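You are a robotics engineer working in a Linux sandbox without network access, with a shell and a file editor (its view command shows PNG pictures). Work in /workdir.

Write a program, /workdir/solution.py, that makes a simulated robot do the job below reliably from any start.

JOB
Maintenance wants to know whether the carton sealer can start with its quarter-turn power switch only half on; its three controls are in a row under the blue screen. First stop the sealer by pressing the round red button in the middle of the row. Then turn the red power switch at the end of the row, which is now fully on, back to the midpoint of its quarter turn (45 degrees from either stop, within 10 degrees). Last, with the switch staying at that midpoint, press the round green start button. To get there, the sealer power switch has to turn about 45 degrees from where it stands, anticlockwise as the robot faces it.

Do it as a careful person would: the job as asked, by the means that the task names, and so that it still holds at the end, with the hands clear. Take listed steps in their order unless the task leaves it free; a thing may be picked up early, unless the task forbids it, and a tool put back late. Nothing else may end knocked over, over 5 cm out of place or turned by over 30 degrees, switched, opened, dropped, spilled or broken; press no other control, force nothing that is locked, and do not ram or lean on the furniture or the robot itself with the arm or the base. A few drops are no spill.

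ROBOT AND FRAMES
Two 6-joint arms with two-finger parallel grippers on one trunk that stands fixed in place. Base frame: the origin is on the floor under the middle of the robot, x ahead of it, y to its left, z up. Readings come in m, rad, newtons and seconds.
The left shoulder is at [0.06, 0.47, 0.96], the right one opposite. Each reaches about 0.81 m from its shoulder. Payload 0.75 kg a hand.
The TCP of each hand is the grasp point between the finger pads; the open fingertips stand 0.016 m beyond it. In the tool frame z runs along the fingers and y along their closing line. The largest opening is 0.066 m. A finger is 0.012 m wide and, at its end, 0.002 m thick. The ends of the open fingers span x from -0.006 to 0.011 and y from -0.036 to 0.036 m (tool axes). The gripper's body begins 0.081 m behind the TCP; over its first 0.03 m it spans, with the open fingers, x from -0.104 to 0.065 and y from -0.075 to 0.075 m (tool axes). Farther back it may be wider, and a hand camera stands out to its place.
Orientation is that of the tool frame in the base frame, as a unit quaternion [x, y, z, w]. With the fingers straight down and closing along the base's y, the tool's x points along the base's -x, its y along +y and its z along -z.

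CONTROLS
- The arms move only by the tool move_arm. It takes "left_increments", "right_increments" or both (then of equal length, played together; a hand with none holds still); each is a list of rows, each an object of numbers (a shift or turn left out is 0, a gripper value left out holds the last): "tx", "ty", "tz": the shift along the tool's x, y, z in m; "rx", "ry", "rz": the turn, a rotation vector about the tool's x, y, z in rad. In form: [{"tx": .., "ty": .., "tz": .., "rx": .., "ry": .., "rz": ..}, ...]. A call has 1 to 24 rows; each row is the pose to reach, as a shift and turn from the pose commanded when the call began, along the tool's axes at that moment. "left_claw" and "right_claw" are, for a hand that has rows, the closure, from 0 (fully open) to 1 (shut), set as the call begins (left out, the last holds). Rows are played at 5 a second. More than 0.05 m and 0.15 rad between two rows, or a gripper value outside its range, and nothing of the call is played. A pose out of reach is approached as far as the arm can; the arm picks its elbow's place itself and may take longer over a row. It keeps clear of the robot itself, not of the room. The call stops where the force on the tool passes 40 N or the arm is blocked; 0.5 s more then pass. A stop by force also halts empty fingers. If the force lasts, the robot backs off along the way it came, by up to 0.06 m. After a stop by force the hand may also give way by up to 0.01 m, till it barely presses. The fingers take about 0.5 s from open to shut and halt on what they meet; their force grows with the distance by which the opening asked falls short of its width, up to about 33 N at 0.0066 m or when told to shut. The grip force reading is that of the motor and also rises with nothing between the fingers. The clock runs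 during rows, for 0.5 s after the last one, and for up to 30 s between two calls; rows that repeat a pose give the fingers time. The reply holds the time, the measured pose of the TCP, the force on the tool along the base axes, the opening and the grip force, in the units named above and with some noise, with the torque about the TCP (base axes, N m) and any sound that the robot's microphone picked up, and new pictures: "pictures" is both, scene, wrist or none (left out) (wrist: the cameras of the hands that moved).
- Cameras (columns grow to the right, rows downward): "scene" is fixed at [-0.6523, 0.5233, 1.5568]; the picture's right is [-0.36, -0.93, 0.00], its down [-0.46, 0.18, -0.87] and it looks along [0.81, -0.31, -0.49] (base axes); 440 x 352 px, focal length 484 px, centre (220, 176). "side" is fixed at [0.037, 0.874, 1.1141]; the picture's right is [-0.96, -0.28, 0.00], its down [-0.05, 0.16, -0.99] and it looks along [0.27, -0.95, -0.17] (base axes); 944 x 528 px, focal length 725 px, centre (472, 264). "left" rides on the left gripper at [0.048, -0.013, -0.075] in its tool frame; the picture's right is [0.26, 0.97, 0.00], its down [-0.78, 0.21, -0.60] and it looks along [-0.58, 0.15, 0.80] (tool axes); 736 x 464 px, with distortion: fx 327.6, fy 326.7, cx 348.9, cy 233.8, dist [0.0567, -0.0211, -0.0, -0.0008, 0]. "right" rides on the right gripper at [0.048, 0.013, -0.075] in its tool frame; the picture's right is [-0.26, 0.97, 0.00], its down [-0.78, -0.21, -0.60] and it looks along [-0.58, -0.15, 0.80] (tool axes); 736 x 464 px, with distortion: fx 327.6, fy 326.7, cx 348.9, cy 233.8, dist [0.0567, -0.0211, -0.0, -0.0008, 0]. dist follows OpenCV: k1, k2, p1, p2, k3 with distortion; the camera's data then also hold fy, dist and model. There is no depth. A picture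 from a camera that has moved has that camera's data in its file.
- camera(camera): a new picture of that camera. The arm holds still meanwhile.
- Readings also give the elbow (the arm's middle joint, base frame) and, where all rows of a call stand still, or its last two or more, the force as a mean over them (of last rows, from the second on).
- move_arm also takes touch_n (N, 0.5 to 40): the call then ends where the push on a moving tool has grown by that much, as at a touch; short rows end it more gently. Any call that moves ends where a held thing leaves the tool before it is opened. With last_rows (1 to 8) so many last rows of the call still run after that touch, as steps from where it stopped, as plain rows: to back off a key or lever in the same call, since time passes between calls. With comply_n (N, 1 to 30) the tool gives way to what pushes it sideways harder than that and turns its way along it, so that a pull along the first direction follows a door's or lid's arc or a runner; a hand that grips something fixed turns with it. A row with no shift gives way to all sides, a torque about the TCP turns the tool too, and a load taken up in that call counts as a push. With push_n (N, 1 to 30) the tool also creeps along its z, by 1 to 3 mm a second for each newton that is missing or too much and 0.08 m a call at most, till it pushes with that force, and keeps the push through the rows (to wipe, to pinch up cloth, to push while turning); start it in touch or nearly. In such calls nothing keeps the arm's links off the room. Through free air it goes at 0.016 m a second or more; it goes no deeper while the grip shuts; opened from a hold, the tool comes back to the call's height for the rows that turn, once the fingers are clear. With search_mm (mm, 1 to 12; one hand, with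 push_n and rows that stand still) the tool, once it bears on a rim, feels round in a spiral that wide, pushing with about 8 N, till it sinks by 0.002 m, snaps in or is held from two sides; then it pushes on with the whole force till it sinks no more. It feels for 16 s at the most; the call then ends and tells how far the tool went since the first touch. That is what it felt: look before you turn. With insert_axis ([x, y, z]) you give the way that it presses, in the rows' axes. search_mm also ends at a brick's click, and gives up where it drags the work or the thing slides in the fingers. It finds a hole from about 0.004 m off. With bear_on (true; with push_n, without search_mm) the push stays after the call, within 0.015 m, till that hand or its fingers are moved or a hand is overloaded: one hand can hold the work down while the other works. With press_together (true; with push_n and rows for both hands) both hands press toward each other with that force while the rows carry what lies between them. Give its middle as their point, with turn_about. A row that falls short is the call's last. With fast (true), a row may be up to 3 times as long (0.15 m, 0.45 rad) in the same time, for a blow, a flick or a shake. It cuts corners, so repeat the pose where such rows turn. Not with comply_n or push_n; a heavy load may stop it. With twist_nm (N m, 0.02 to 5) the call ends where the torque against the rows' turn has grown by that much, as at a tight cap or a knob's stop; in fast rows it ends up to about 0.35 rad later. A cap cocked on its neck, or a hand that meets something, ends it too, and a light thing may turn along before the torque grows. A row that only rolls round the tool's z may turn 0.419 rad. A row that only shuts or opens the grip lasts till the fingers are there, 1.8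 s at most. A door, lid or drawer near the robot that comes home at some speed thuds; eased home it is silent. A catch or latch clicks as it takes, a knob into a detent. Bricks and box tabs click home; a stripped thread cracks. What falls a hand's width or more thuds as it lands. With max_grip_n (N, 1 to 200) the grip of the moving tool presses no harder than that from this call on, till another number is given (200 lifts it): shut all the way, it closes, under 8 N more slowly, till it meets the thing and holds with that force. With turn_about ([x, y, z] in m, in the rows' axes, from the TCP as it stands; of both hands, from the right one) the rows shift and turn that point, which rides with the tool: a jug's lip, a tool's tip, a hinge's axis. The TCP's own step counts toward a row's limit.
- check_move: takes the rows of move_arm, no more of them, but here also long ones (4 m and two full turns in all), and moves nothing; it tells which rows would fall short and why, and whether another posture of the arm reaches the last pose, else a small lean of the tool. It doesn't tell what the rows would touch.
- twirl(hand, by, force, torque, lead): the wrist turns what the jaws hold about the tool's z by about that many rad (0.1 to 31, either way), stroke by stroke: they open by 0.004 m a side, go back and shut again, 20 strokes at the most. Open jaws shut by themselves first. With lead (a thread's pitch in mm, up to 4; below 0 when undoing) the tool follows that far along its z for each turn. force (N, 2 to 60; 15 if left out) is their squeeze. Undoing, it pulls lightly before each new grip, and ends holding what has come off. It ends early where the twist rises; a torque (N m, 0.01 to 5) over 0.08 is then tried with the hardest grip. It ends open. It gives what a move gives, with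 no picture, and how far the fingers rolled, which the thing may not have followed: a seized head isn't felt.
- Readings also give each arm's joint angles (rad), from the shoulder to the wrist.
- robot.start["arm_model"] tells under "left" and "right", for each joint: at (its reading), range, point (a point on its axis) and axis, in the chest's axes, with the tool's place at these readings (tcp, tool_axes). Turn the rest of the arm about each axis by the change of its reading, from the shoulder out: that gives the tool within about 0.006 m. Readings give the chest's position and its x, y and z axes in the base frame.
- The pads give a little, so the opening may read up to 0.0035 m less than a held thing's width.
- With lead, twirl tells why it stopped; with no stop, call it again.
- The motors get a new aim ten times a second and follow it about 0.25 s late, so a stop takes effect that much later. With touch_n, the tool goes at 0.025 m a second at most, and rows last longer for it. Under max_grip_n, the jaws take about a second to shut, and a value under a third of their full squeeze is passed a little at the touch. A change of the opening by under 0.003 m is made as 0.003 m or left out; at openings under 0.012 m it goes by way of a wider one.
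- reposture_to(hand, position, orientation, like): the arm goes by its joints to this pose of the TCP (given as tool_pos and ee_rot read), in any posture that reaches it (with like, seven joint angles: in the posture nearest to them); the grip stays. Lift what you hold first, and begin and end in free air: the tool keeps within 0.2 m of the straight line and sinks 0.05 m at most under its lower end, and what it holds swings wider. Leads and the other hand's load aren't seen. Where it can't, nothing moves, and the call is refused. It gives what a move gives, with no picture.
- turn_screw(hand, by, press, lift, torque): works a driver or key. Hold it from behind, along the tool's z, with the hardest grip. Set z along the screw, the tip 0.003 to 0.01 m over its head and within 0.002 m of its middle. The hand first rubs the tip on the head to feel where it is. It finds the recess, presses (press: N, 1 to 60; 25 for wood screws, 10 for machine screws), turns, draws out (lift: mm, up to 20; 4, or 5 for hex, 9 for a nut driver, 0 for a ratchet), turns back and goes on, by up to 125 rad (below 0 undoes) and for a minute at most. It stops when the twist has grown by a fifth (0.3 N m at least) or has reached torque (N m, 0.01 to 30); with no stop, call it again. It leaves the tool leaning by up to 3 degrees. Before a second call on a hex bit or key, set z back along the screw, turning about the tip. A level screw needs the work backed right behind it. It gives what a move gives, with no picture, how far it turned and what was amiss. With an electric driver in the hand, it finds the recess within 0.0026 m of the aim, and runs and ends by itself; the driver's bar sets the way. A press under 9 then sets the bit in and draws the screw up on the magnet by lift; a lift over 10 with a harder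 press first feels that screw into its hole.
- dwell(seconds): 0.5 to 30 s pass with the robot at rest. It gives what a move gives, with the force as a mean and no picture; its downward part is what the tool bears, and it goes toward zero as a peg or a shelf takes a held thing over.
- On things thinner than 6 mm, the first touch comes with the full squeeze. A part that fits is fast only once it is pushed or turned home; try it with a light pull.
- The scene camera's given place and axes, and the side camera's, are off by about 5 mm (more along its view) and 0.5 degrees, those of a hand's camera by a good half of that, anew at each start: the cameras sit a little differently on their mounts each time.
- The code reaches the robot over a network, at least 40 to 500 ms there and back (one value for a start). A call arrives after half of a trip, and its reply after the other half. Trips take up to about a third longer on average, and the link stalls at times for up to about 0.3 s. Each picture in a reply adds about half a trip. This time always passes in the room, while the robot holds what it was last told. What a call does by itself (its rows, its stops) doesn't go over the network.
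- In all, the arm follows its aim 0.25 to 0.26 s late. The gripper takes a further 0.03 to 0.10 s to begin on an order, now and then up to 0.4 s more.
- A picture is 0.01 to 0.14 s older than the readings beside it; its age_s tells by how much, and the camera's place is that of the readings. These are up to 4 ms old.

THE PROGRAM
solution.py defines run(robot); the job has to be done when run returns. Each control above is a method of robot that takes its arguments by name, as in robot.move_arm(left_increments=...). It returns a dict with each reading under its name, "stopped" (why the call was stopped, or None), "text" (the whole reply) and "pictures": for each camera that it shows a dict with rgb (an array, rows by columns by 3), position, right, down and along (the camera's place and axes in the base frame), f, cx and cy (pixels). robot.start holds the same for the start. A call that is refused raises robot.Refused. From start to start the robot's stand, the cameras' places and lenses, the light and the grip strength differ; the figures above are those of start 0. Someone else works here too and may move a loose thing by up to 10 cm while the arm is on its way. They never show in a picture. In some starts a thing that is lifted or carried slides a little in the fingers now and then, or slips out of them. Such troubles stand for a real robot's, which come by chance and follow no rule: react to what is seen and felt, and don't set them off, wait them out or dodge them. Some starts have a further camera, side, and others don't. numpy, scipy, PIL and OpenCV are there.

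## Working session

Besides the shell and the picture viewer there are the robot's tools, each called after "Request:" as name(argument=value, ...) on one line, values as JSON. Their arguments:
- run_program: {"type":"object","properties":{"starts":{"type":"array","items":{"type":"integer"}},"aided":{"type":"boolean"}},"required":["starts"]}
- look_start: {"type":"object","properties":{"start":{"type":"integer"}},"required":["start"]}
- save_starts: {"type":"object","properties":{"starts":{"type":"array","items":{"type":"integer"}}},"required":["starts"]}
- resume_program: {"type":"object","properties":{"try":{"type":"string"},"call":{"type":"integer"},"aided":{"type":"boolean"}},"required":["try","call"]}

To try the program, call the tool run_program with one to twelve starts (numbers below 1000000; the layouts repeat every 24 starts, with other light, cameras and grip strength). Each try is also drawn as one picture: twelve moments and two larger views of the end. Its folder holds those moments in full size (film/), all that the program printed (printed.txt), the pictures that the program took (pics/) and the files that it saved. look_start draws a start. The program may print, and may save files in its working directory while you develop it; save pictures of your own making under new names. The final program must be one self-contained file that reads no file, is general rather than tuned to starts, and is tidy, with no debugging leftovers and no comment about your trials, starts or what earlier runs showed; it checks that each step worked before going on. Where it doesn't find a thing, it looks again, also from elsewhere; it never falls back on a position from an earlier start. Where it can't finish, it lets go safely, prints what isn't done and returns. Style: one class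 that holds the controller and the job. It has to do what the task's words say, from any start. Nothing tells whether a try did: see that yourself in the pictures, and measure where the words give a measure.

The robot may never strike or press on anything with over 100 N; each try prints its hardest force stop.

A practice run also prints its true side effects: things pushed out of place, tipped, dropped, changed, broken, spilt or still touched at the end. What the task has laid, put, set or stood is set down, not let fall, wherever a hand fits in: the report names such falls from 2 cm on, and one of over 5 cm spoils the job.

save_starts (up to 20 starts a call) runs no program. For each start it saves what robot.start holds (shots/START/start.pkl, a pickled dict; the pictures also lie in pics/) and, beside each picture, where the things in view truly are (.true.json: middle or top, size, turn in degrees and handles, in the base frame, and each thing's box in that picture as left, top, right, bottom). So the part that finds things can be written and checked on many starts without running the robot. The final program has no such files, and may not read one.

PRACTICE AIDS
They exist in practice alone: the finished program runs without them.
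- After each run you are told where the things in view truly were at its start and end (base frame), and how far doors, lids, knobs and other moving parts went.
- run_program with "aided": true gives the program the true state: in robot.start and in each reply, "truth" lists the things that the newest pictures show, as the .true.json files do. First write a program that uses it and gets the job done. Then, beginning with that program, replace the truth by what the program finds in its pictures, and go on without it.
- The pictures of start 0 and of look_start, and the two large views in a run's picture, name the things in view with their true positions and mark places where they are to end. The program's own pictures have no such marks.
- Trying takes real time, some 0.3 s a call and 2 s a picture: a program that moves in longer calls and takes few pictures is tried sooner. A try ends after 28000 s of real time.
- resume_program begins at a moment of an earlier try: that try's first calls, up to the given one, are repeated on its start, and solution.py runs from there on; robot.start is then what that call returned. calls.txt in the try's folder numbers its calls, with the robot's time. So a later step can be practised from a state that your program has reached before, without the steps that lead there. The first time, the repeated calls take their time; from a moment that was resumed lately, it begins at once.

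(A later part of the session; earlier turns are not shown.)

View /workdir/m_scene.png

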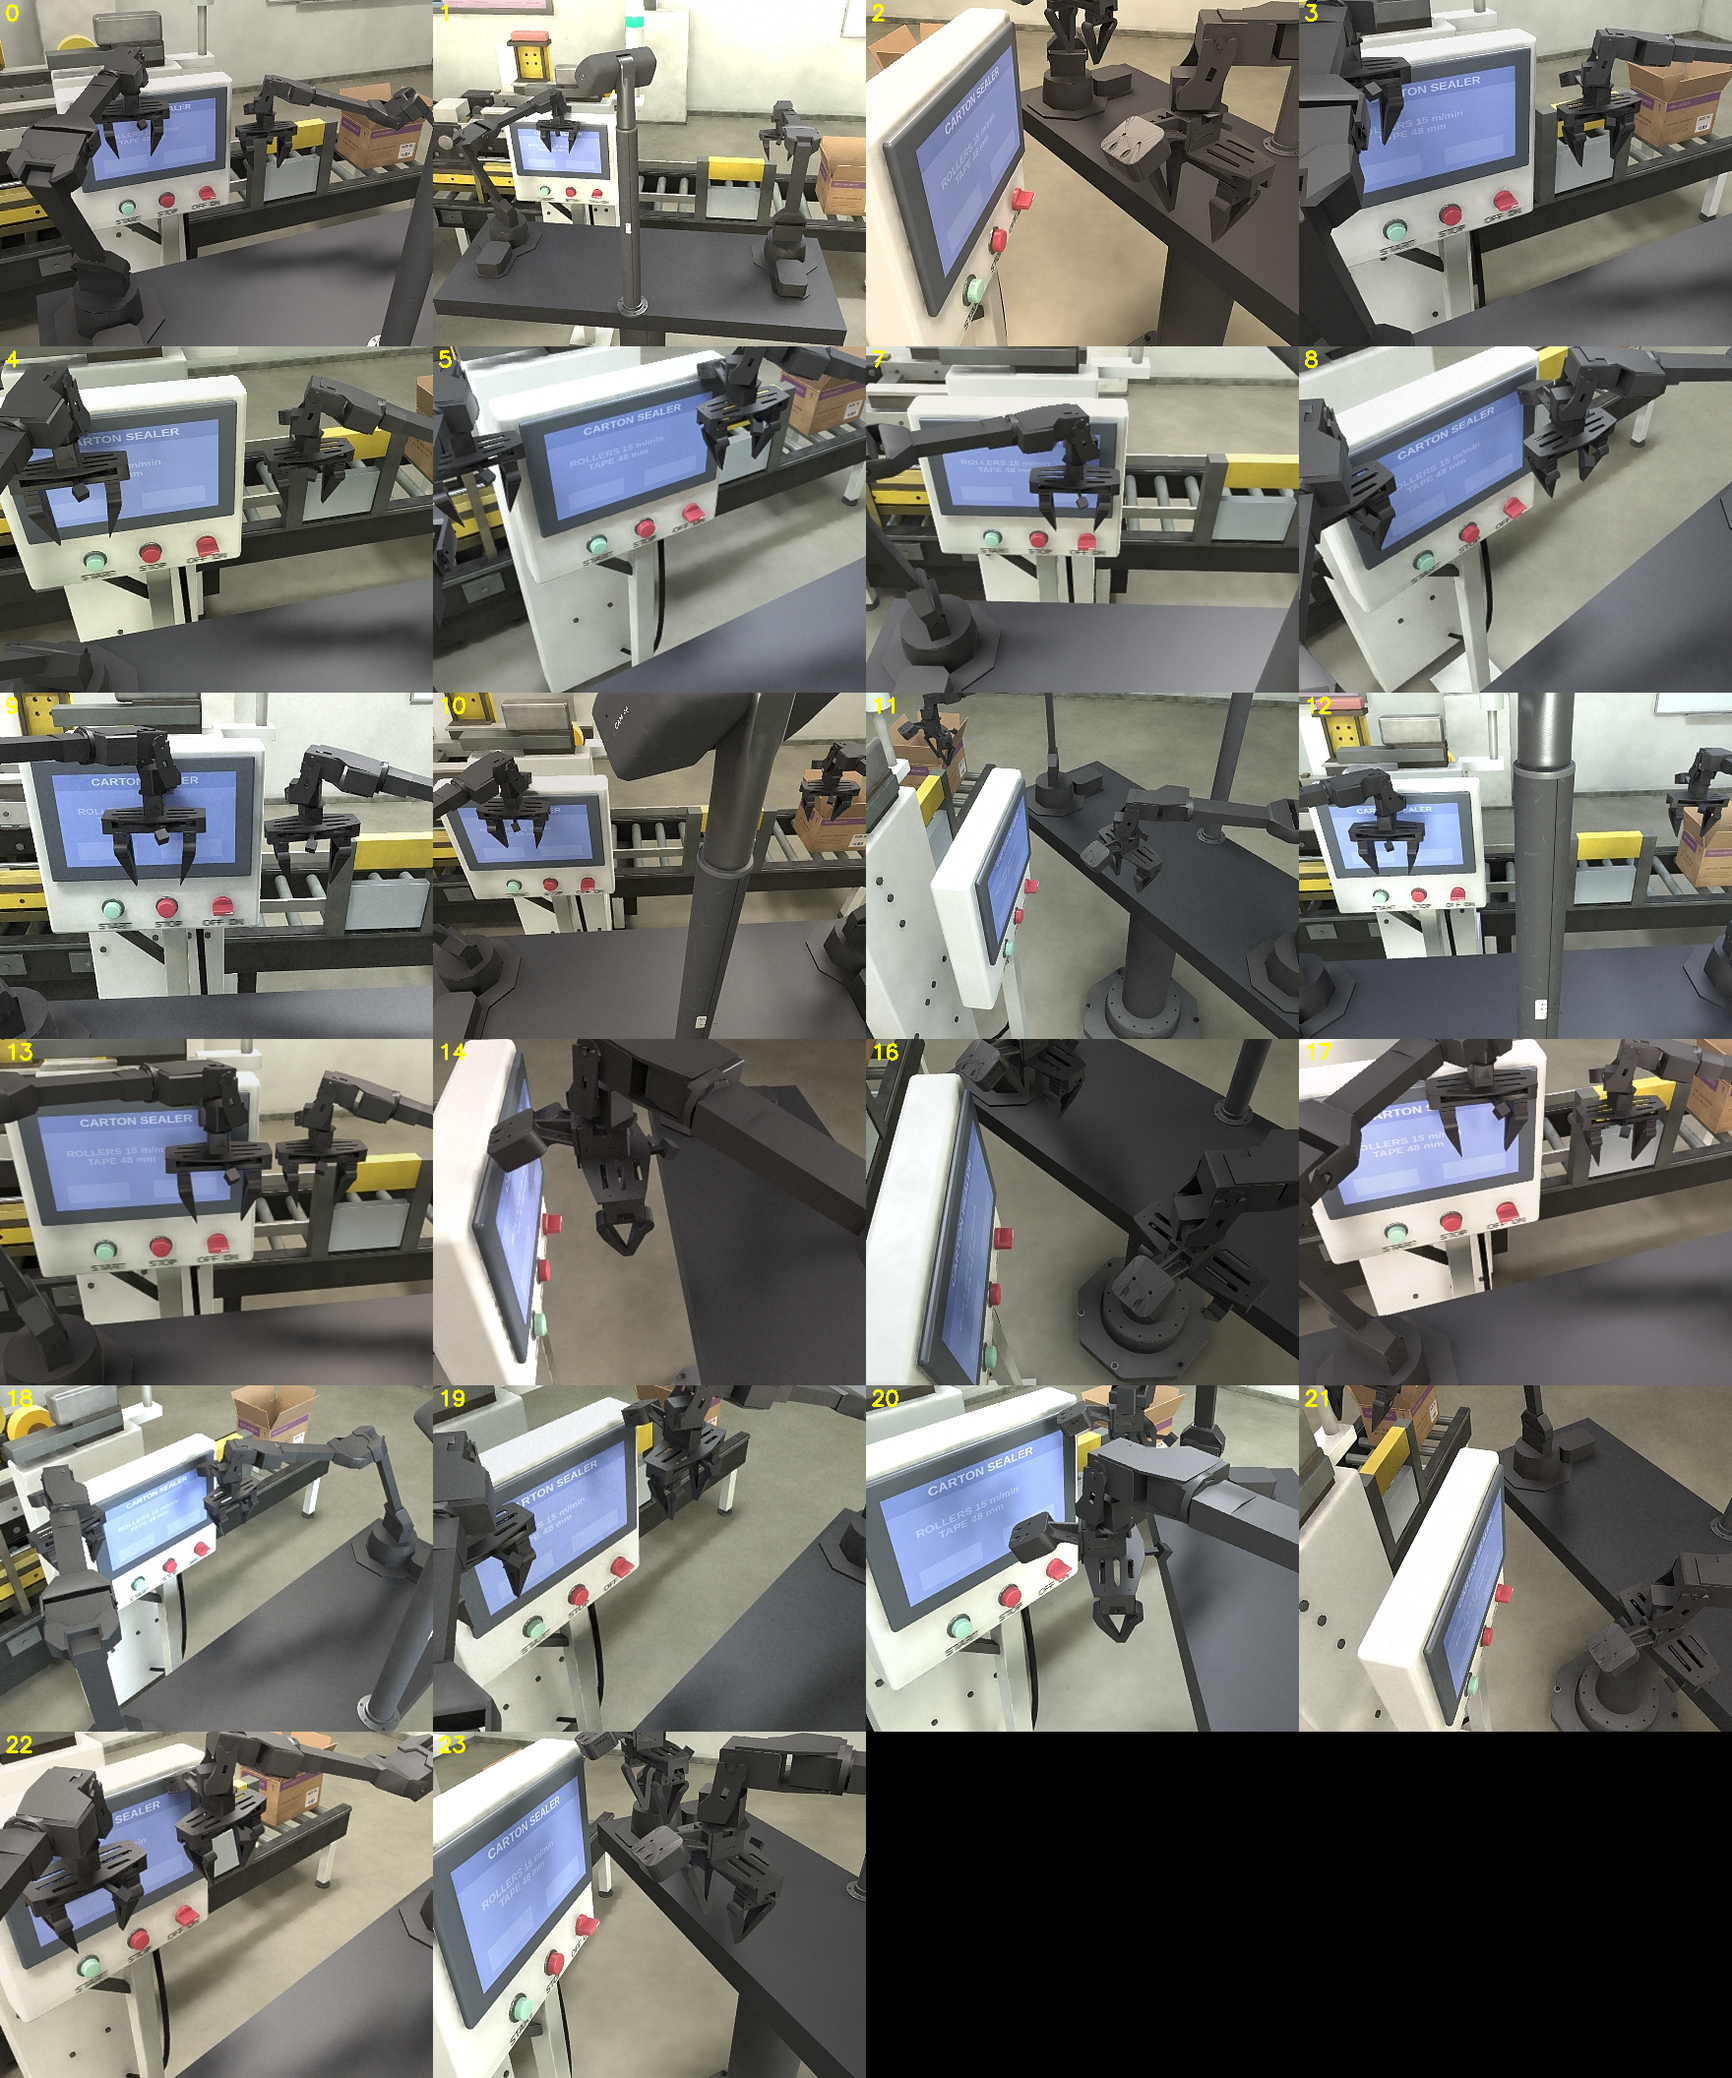

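View /workdir/m_side.png

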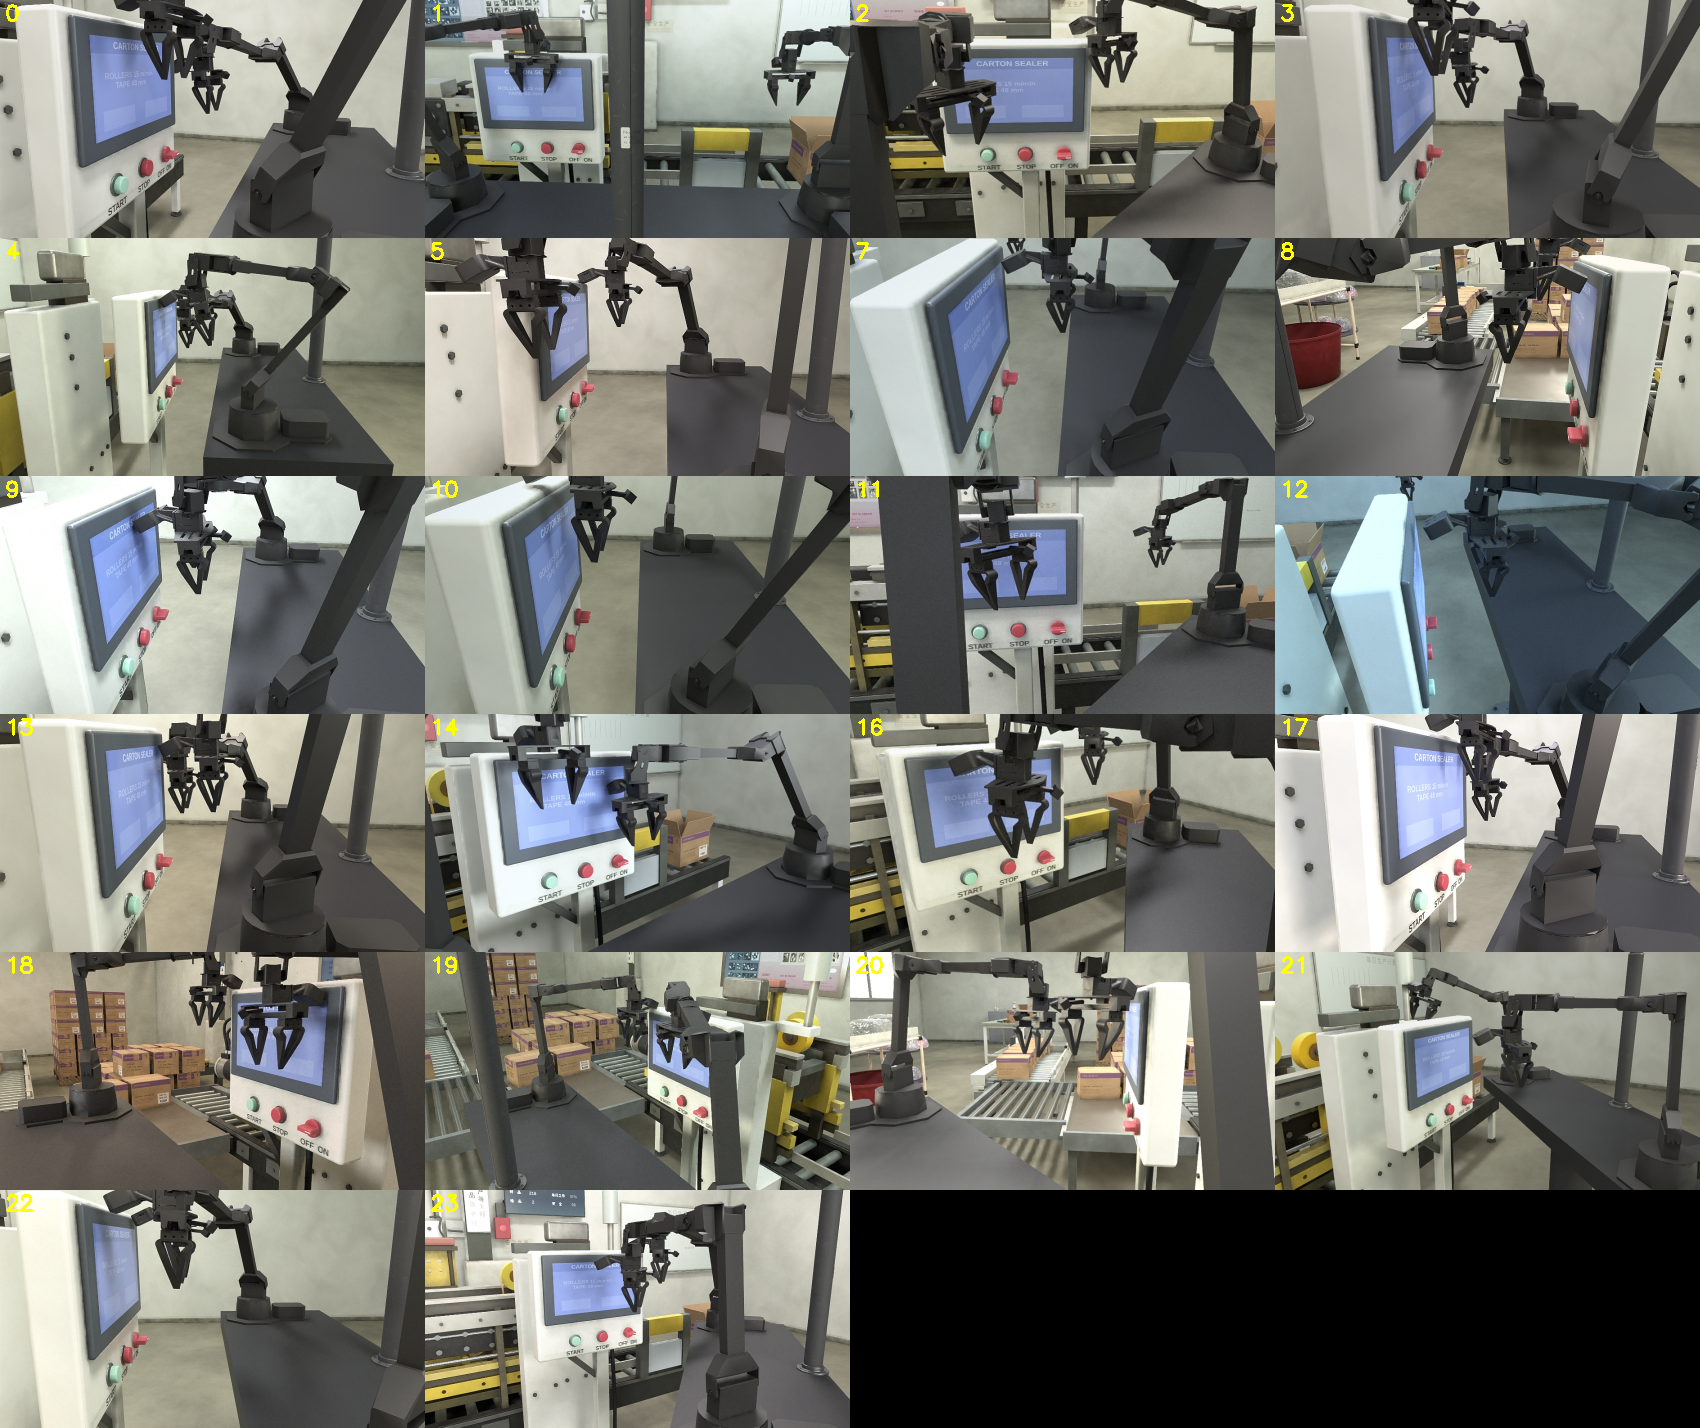

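View /workdir/m_left.png

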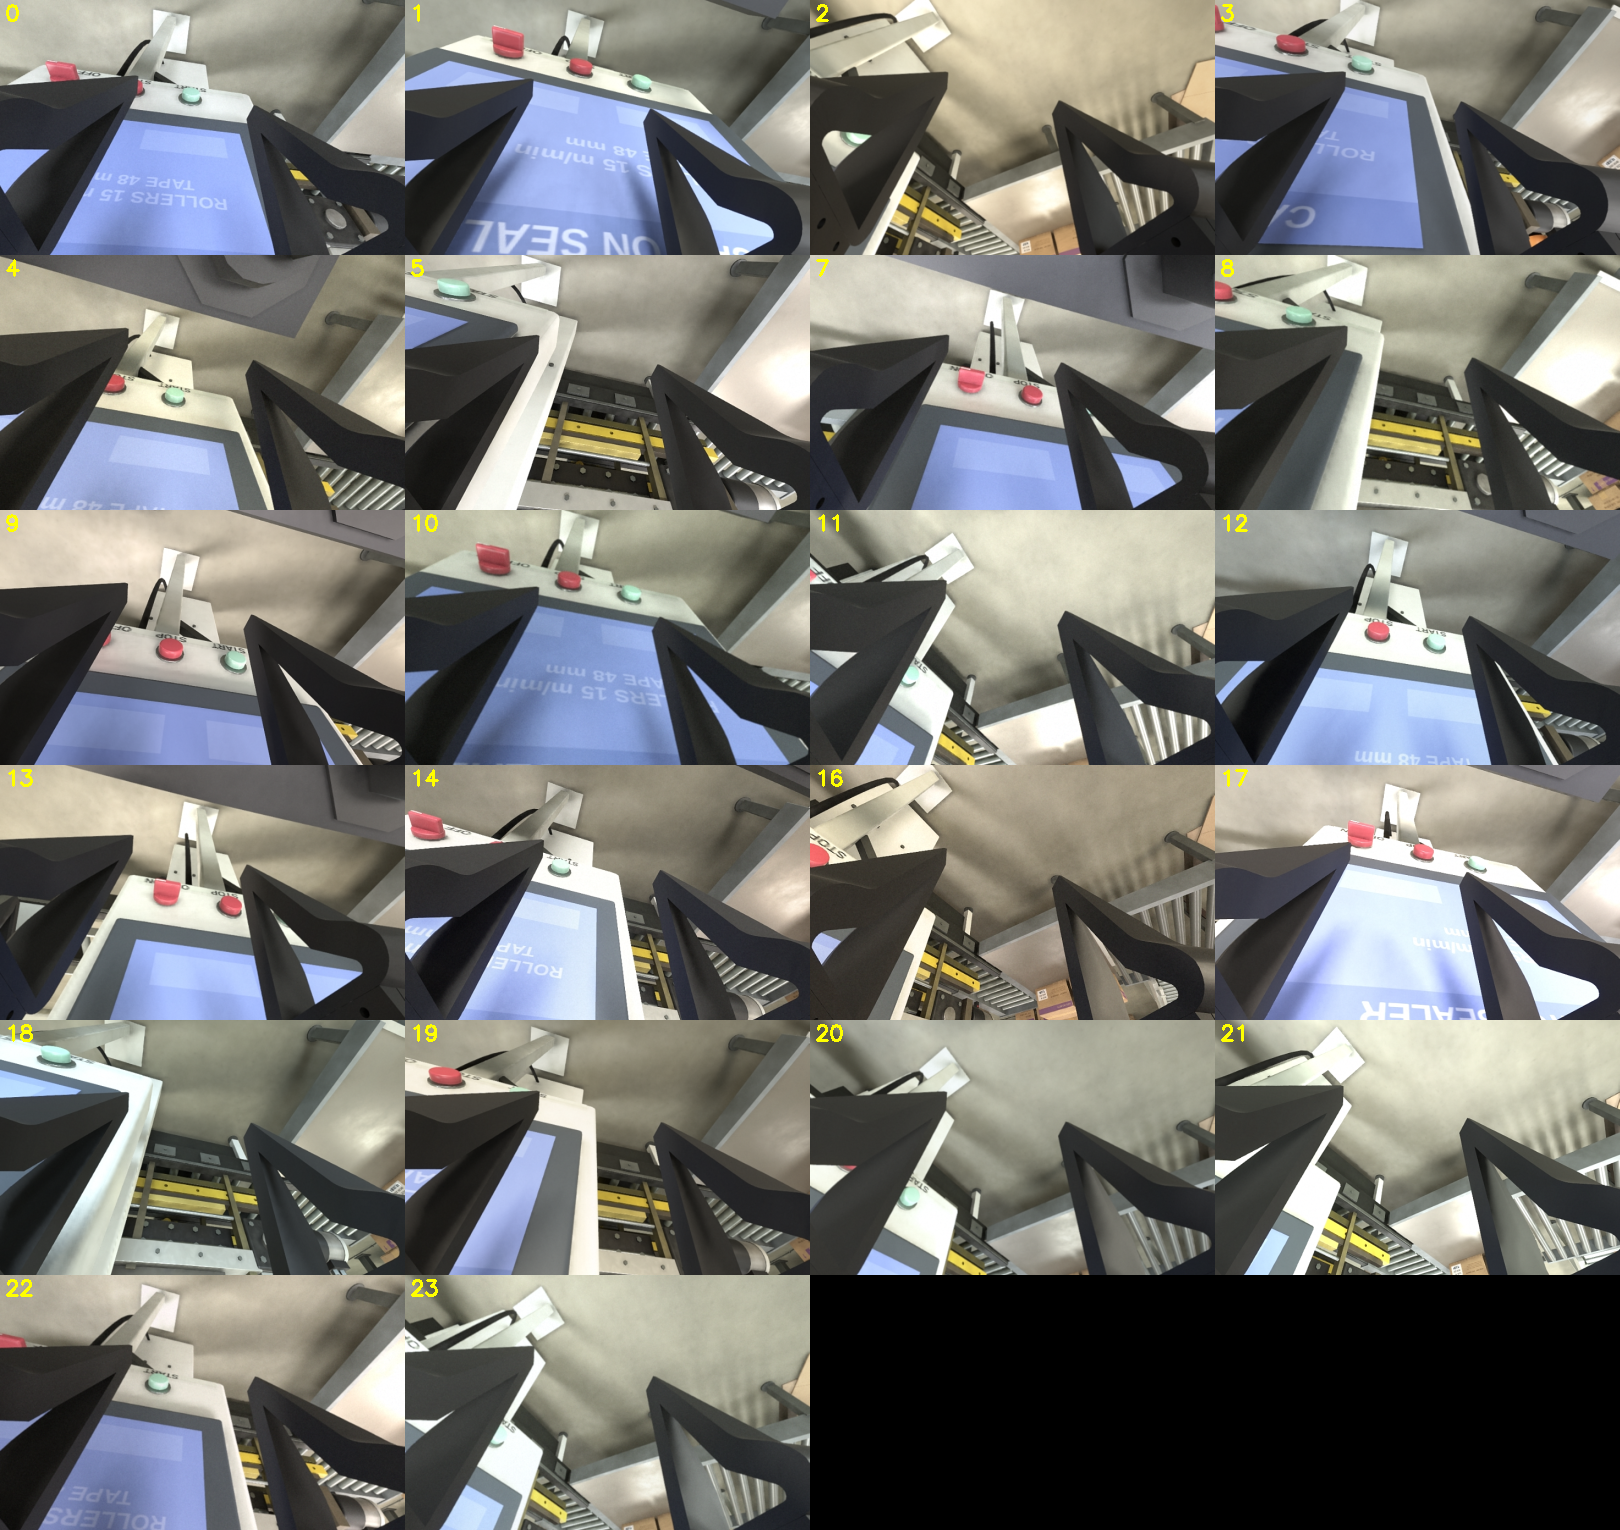

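```bash
cd /workdir; cat > z.py <<'E'
import pickle,numpy as np,cv2,json
ims=[]
for i,c in ((0,'side'),(2,'side'),(11,'side'),(18,'side'),(8,'side'),(7,'side'),(1,'left'),(17,'left'),(13,'left'),(10,'left'),(12,'side'),(16,'side')):
    s=pickle.load(open(f'shots/{i}/start.pkl','rb'))
    t=[t for t in json.load(open(f'shots/{i}/pics/000_{c}.true.json'))['things'] if 'power' in t['name']][0]
    b=t['box'];x=(b[0]+b[2])//2;y=(b[1]+b[3])//2
    im=cv2.getRectSubPix(s['pictures'][c]['rgb'][:,:,::-1].copy(),(90,90),(x,y))
    ims.append(cv2.resize(im,None,fx=4,fy=4,interpolation=cv2.INTER_CUBIC))
cv2.imwrite('z.png',np.vstack([np.hstack(ims[k:k+4]) for k in range(0,12,4)]))
E
python3 z.py
```

```text
(no output)
```

View /workdir/z.png

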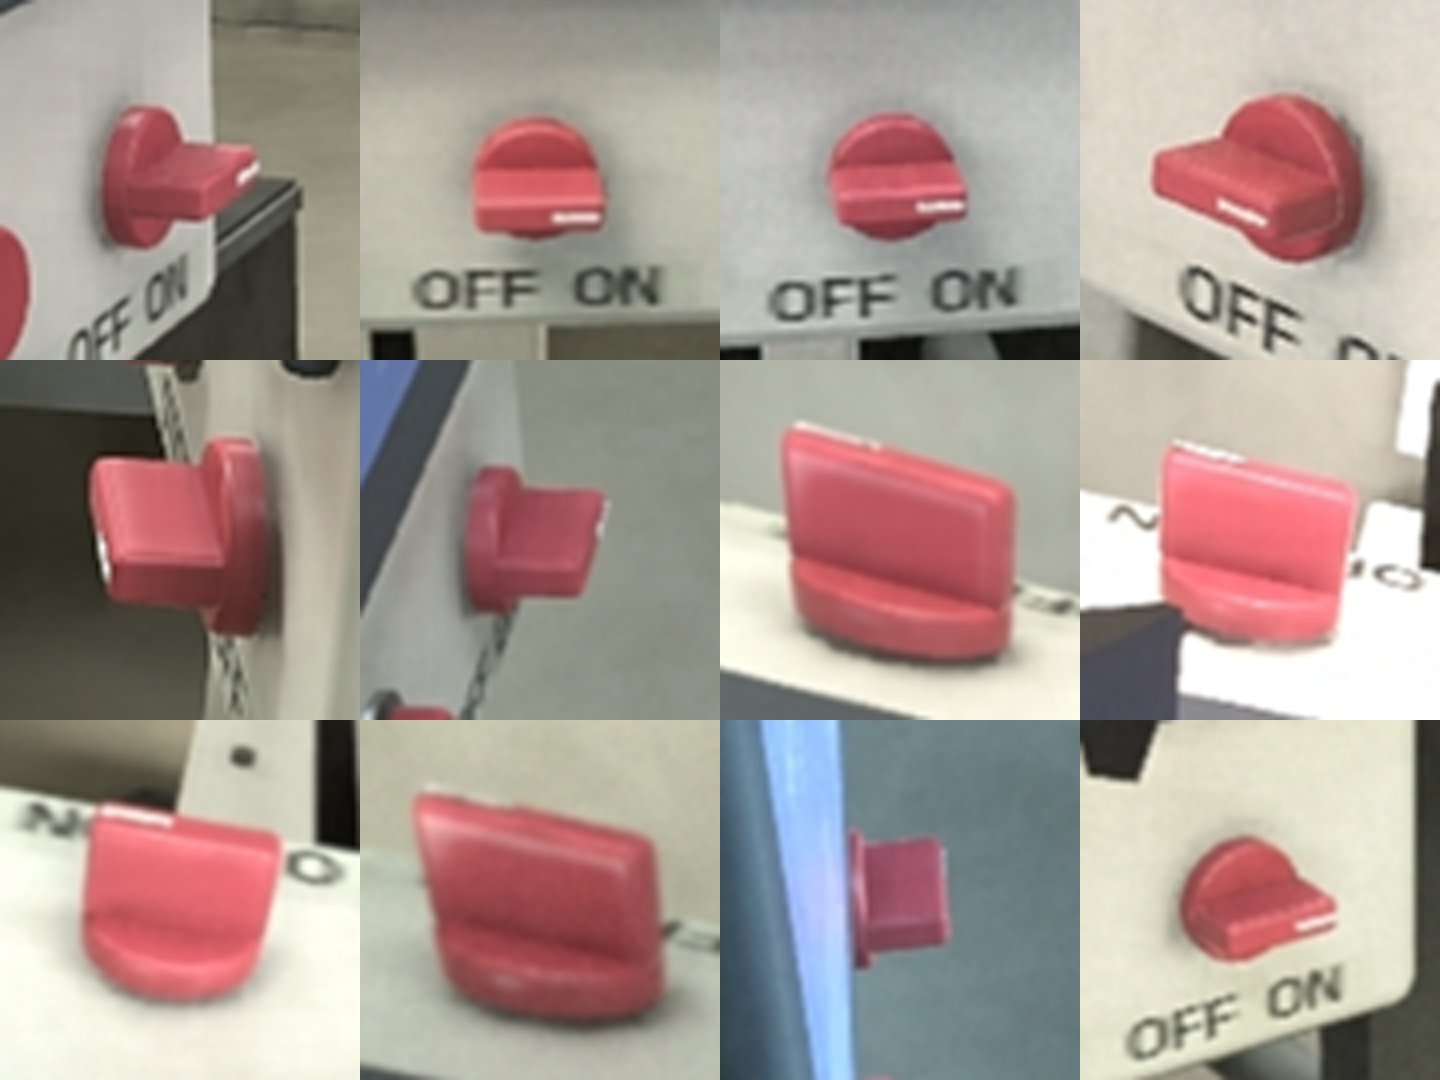

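View /workdir/shots/4/pics/000_side.png

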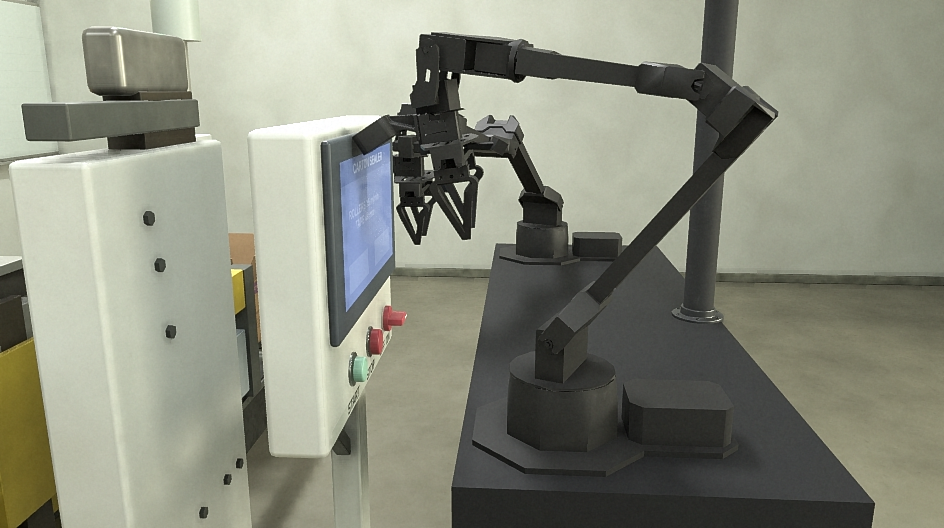

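View /workdir/shots/2/pics/000_side.png

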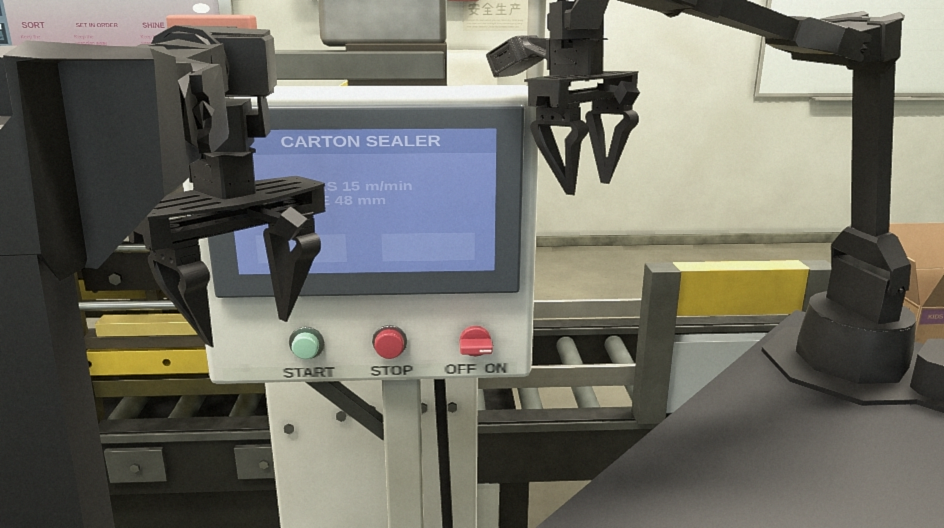

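```bash
cd /workdir; cat > util.py <<'E'
import pickle,numpy as np,cv2,json,glob,os
np.set_printoptions(precision=4,suppress=True,linewidth=200)
def load(i):
    s=pickle.load(open(f'shots/{i}/start.pkl','rb'))
    th={}
    for f in glob.glob(f'shots/{i}/pics/*.true.json'):
        for t in json.load(open(f))['things']: th[t['name'].split()[1]]=t
    return s,th
def ray(p,u,v):
    d=p['along']+p['right']*(u-p['cx'])/p['f']+p['down']*(v-p['cy'])/p['f']
    return d/np.linalg.norm(d)
def hit(p,u,v,pt,n):
    d=ray(p,u,v);return p['position']+d*np.dot(np.array(pt)-p['position'],n)/np.dot(d,n)
def frame(th):
    n=np.array(th['power']['axis'],float);n/=np.linalg.norm(n)
    r=np.cross(n,[0,0,1.])
    o=np.array(th['stop']['centre'])+0.01*n
    return o,r,n
STARTS=[i for i in range(200) if os.path.exists(f'shots/{i}')]
E
cat > g.py <<'E'
from util import *
s,th=load(4);p=s['pictures']['side']
for z in (0.833,):
  for uv in ((452,489),(874,503),(497,244),(650,245)): print('table',hit(p,*uv,[0,0,z],[0,0,1]))
print('under',hit(p,452,527,[0,.62,0],[0,1,0]))
s,th=load(2);p=s['pictures']['side'];o,r,n=frame(th)
def loc(q): return np.array([(q-o)@r,(q-o)[2],-(q-o)@n])
for nm,uv,d in (('scrTR',(497,128),.01),('scrBR',(495,270),.01),('scrBL',(239,274),.01),('bezTR',(523,106),.01),('bezBR',(519,292),.01),('bezBL',(216,297),.01),('boxBR',(531,376),0),('boxBL',(210,382),0),('boxTR',(535,97),0),('stop',(389,343),.016),('start',(305,345),.016),('sw',(475,339),.008)):
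    print(nm,loc(hit(p,*uv,o-d*n,n)))
s,th=load(1);p=s['pictures']['scene']
for uv in ((3,302),(419,320),(50,228),(385,240),(205,308)): print('table',hit(p,*uv,[0,0,.833],[0,0,1]))
for i in (0,2,11,18):
    s,th=load(i);p=s['pictures']['side'];print(i,[(k,t['box']) for k,t in th.items()],p['position'],p['f'])
E
python3 g.py
```

```text
table [0.1779 0.5978 0.833 ]
table [-0.242   0.5933  0.833 ]
table [ 0.1787 -0.6116  0.833 ]
table [-0.2224 -0.628   0.833 ]
under [0.1758 0.62   0.8038]
scrTR [0.1232 0.2624 0.01  ]
scrBR [0.1228 0.0915 0.01  ]
scrBL [-0.1817  0.0922  0.01  ]
bezTR [0.1519 0.2866 0.01  ]
bezBR [0.1526 0.0621 0.01  ]
bezBL [-0.2121  0.0632  0.01  ]
boxBR [ 0.1721 -0.0604  0.    ]
boxBL [-0.2371 -0.0577 -0.    ]
boxTR [0.1664 0.295  0.    ]
stop [-0.0078 -0.0002  0.016 ]
start [-0.1106 -0.0004  0.016 ]
sw [ 0.0989 -0.0014  0.008 ]
table [-0.2321  0.5877  0.833 ]
table [-0.175  -0.6252  0.833 ]
table [0.1427 0.6018 0.833 ]
table [ 0.1979 -0.5997  0.833 ]
table [-0.1929 -0.0131  0.833 ]
0 [('stop', [249, 145, 260, 171]), ('power', [83, 109, 146, 149]), ('start', [331, 159, 364, 185])] [0.037  0.874  1.1141] 725.3Traceback (most recent call last):
  File "/workdir/g.py", line 13, in <module>
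    s,th=load(i);p=s['pictures']['side'];print(i,[(k,t['box']) for k,t in th.items()],p['position'],p['f'])
                                                     ~^^^^^^^
KeyError: 'box'
```

```bash
cd /workdir; cat > g2.py <<'E'
from util import *
from scipy.spatial.transform import Rotation as Rot
def proj(p,X):
    d=X-p['position'];return np.array([p['cx']+p['f']*(d@p['right'])/(d@p['along']),p['cy']+p['f']*(d@p['down'])/(d@p['along'])])
ims=[]
for i,h,pl in ((9,'left','x'),(13,'left','x'),(8,'left','x'),(14,'left','y')):
    s,th=load(i);p=s['pictures']['side' if pl=='x' else 'side']
    R=Rot.from_quat(s[h+'_ee_rot']).as_matrix();t=np.array(s[h+'_tool_pos'])
    k=3
    im=cv2.resize(p['rgb'][:,:,::-1].copy(),None,fx=k,fy=k,interpolation=cv2.INTER_CUBIC)
    im=(255*(im/255.)**.6).astype(np.uint8)
    for a in np.arange(-.14,.101,.02):
        for z in np.arange(-.24,.021,.02):
            q=proj(p,t+R@(np.array([a,0,z]) if pl=='x' else np.array([0,a,z])))*k
            cv2.circle(im,tuple(q.astype(int)),3 if abs(a)>1e-6 and abs(z)>1e-6 else 5,(0,255,255) if round(a*50)%5 and round(z*50)%5 else (0,0,255),-1)
    c=proj(p,t+R@np.array([-.02,0,-.08]))*k
    ims.append(cv2.getRectSubPix(im,(800,700),tuple(c)))
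cv2.imwrite('z.png',np.vstack([np.hstack(ims[:2]),np.hstack(ims[2:])]))
E
python3 g2.py
```

```text
(no output)
```

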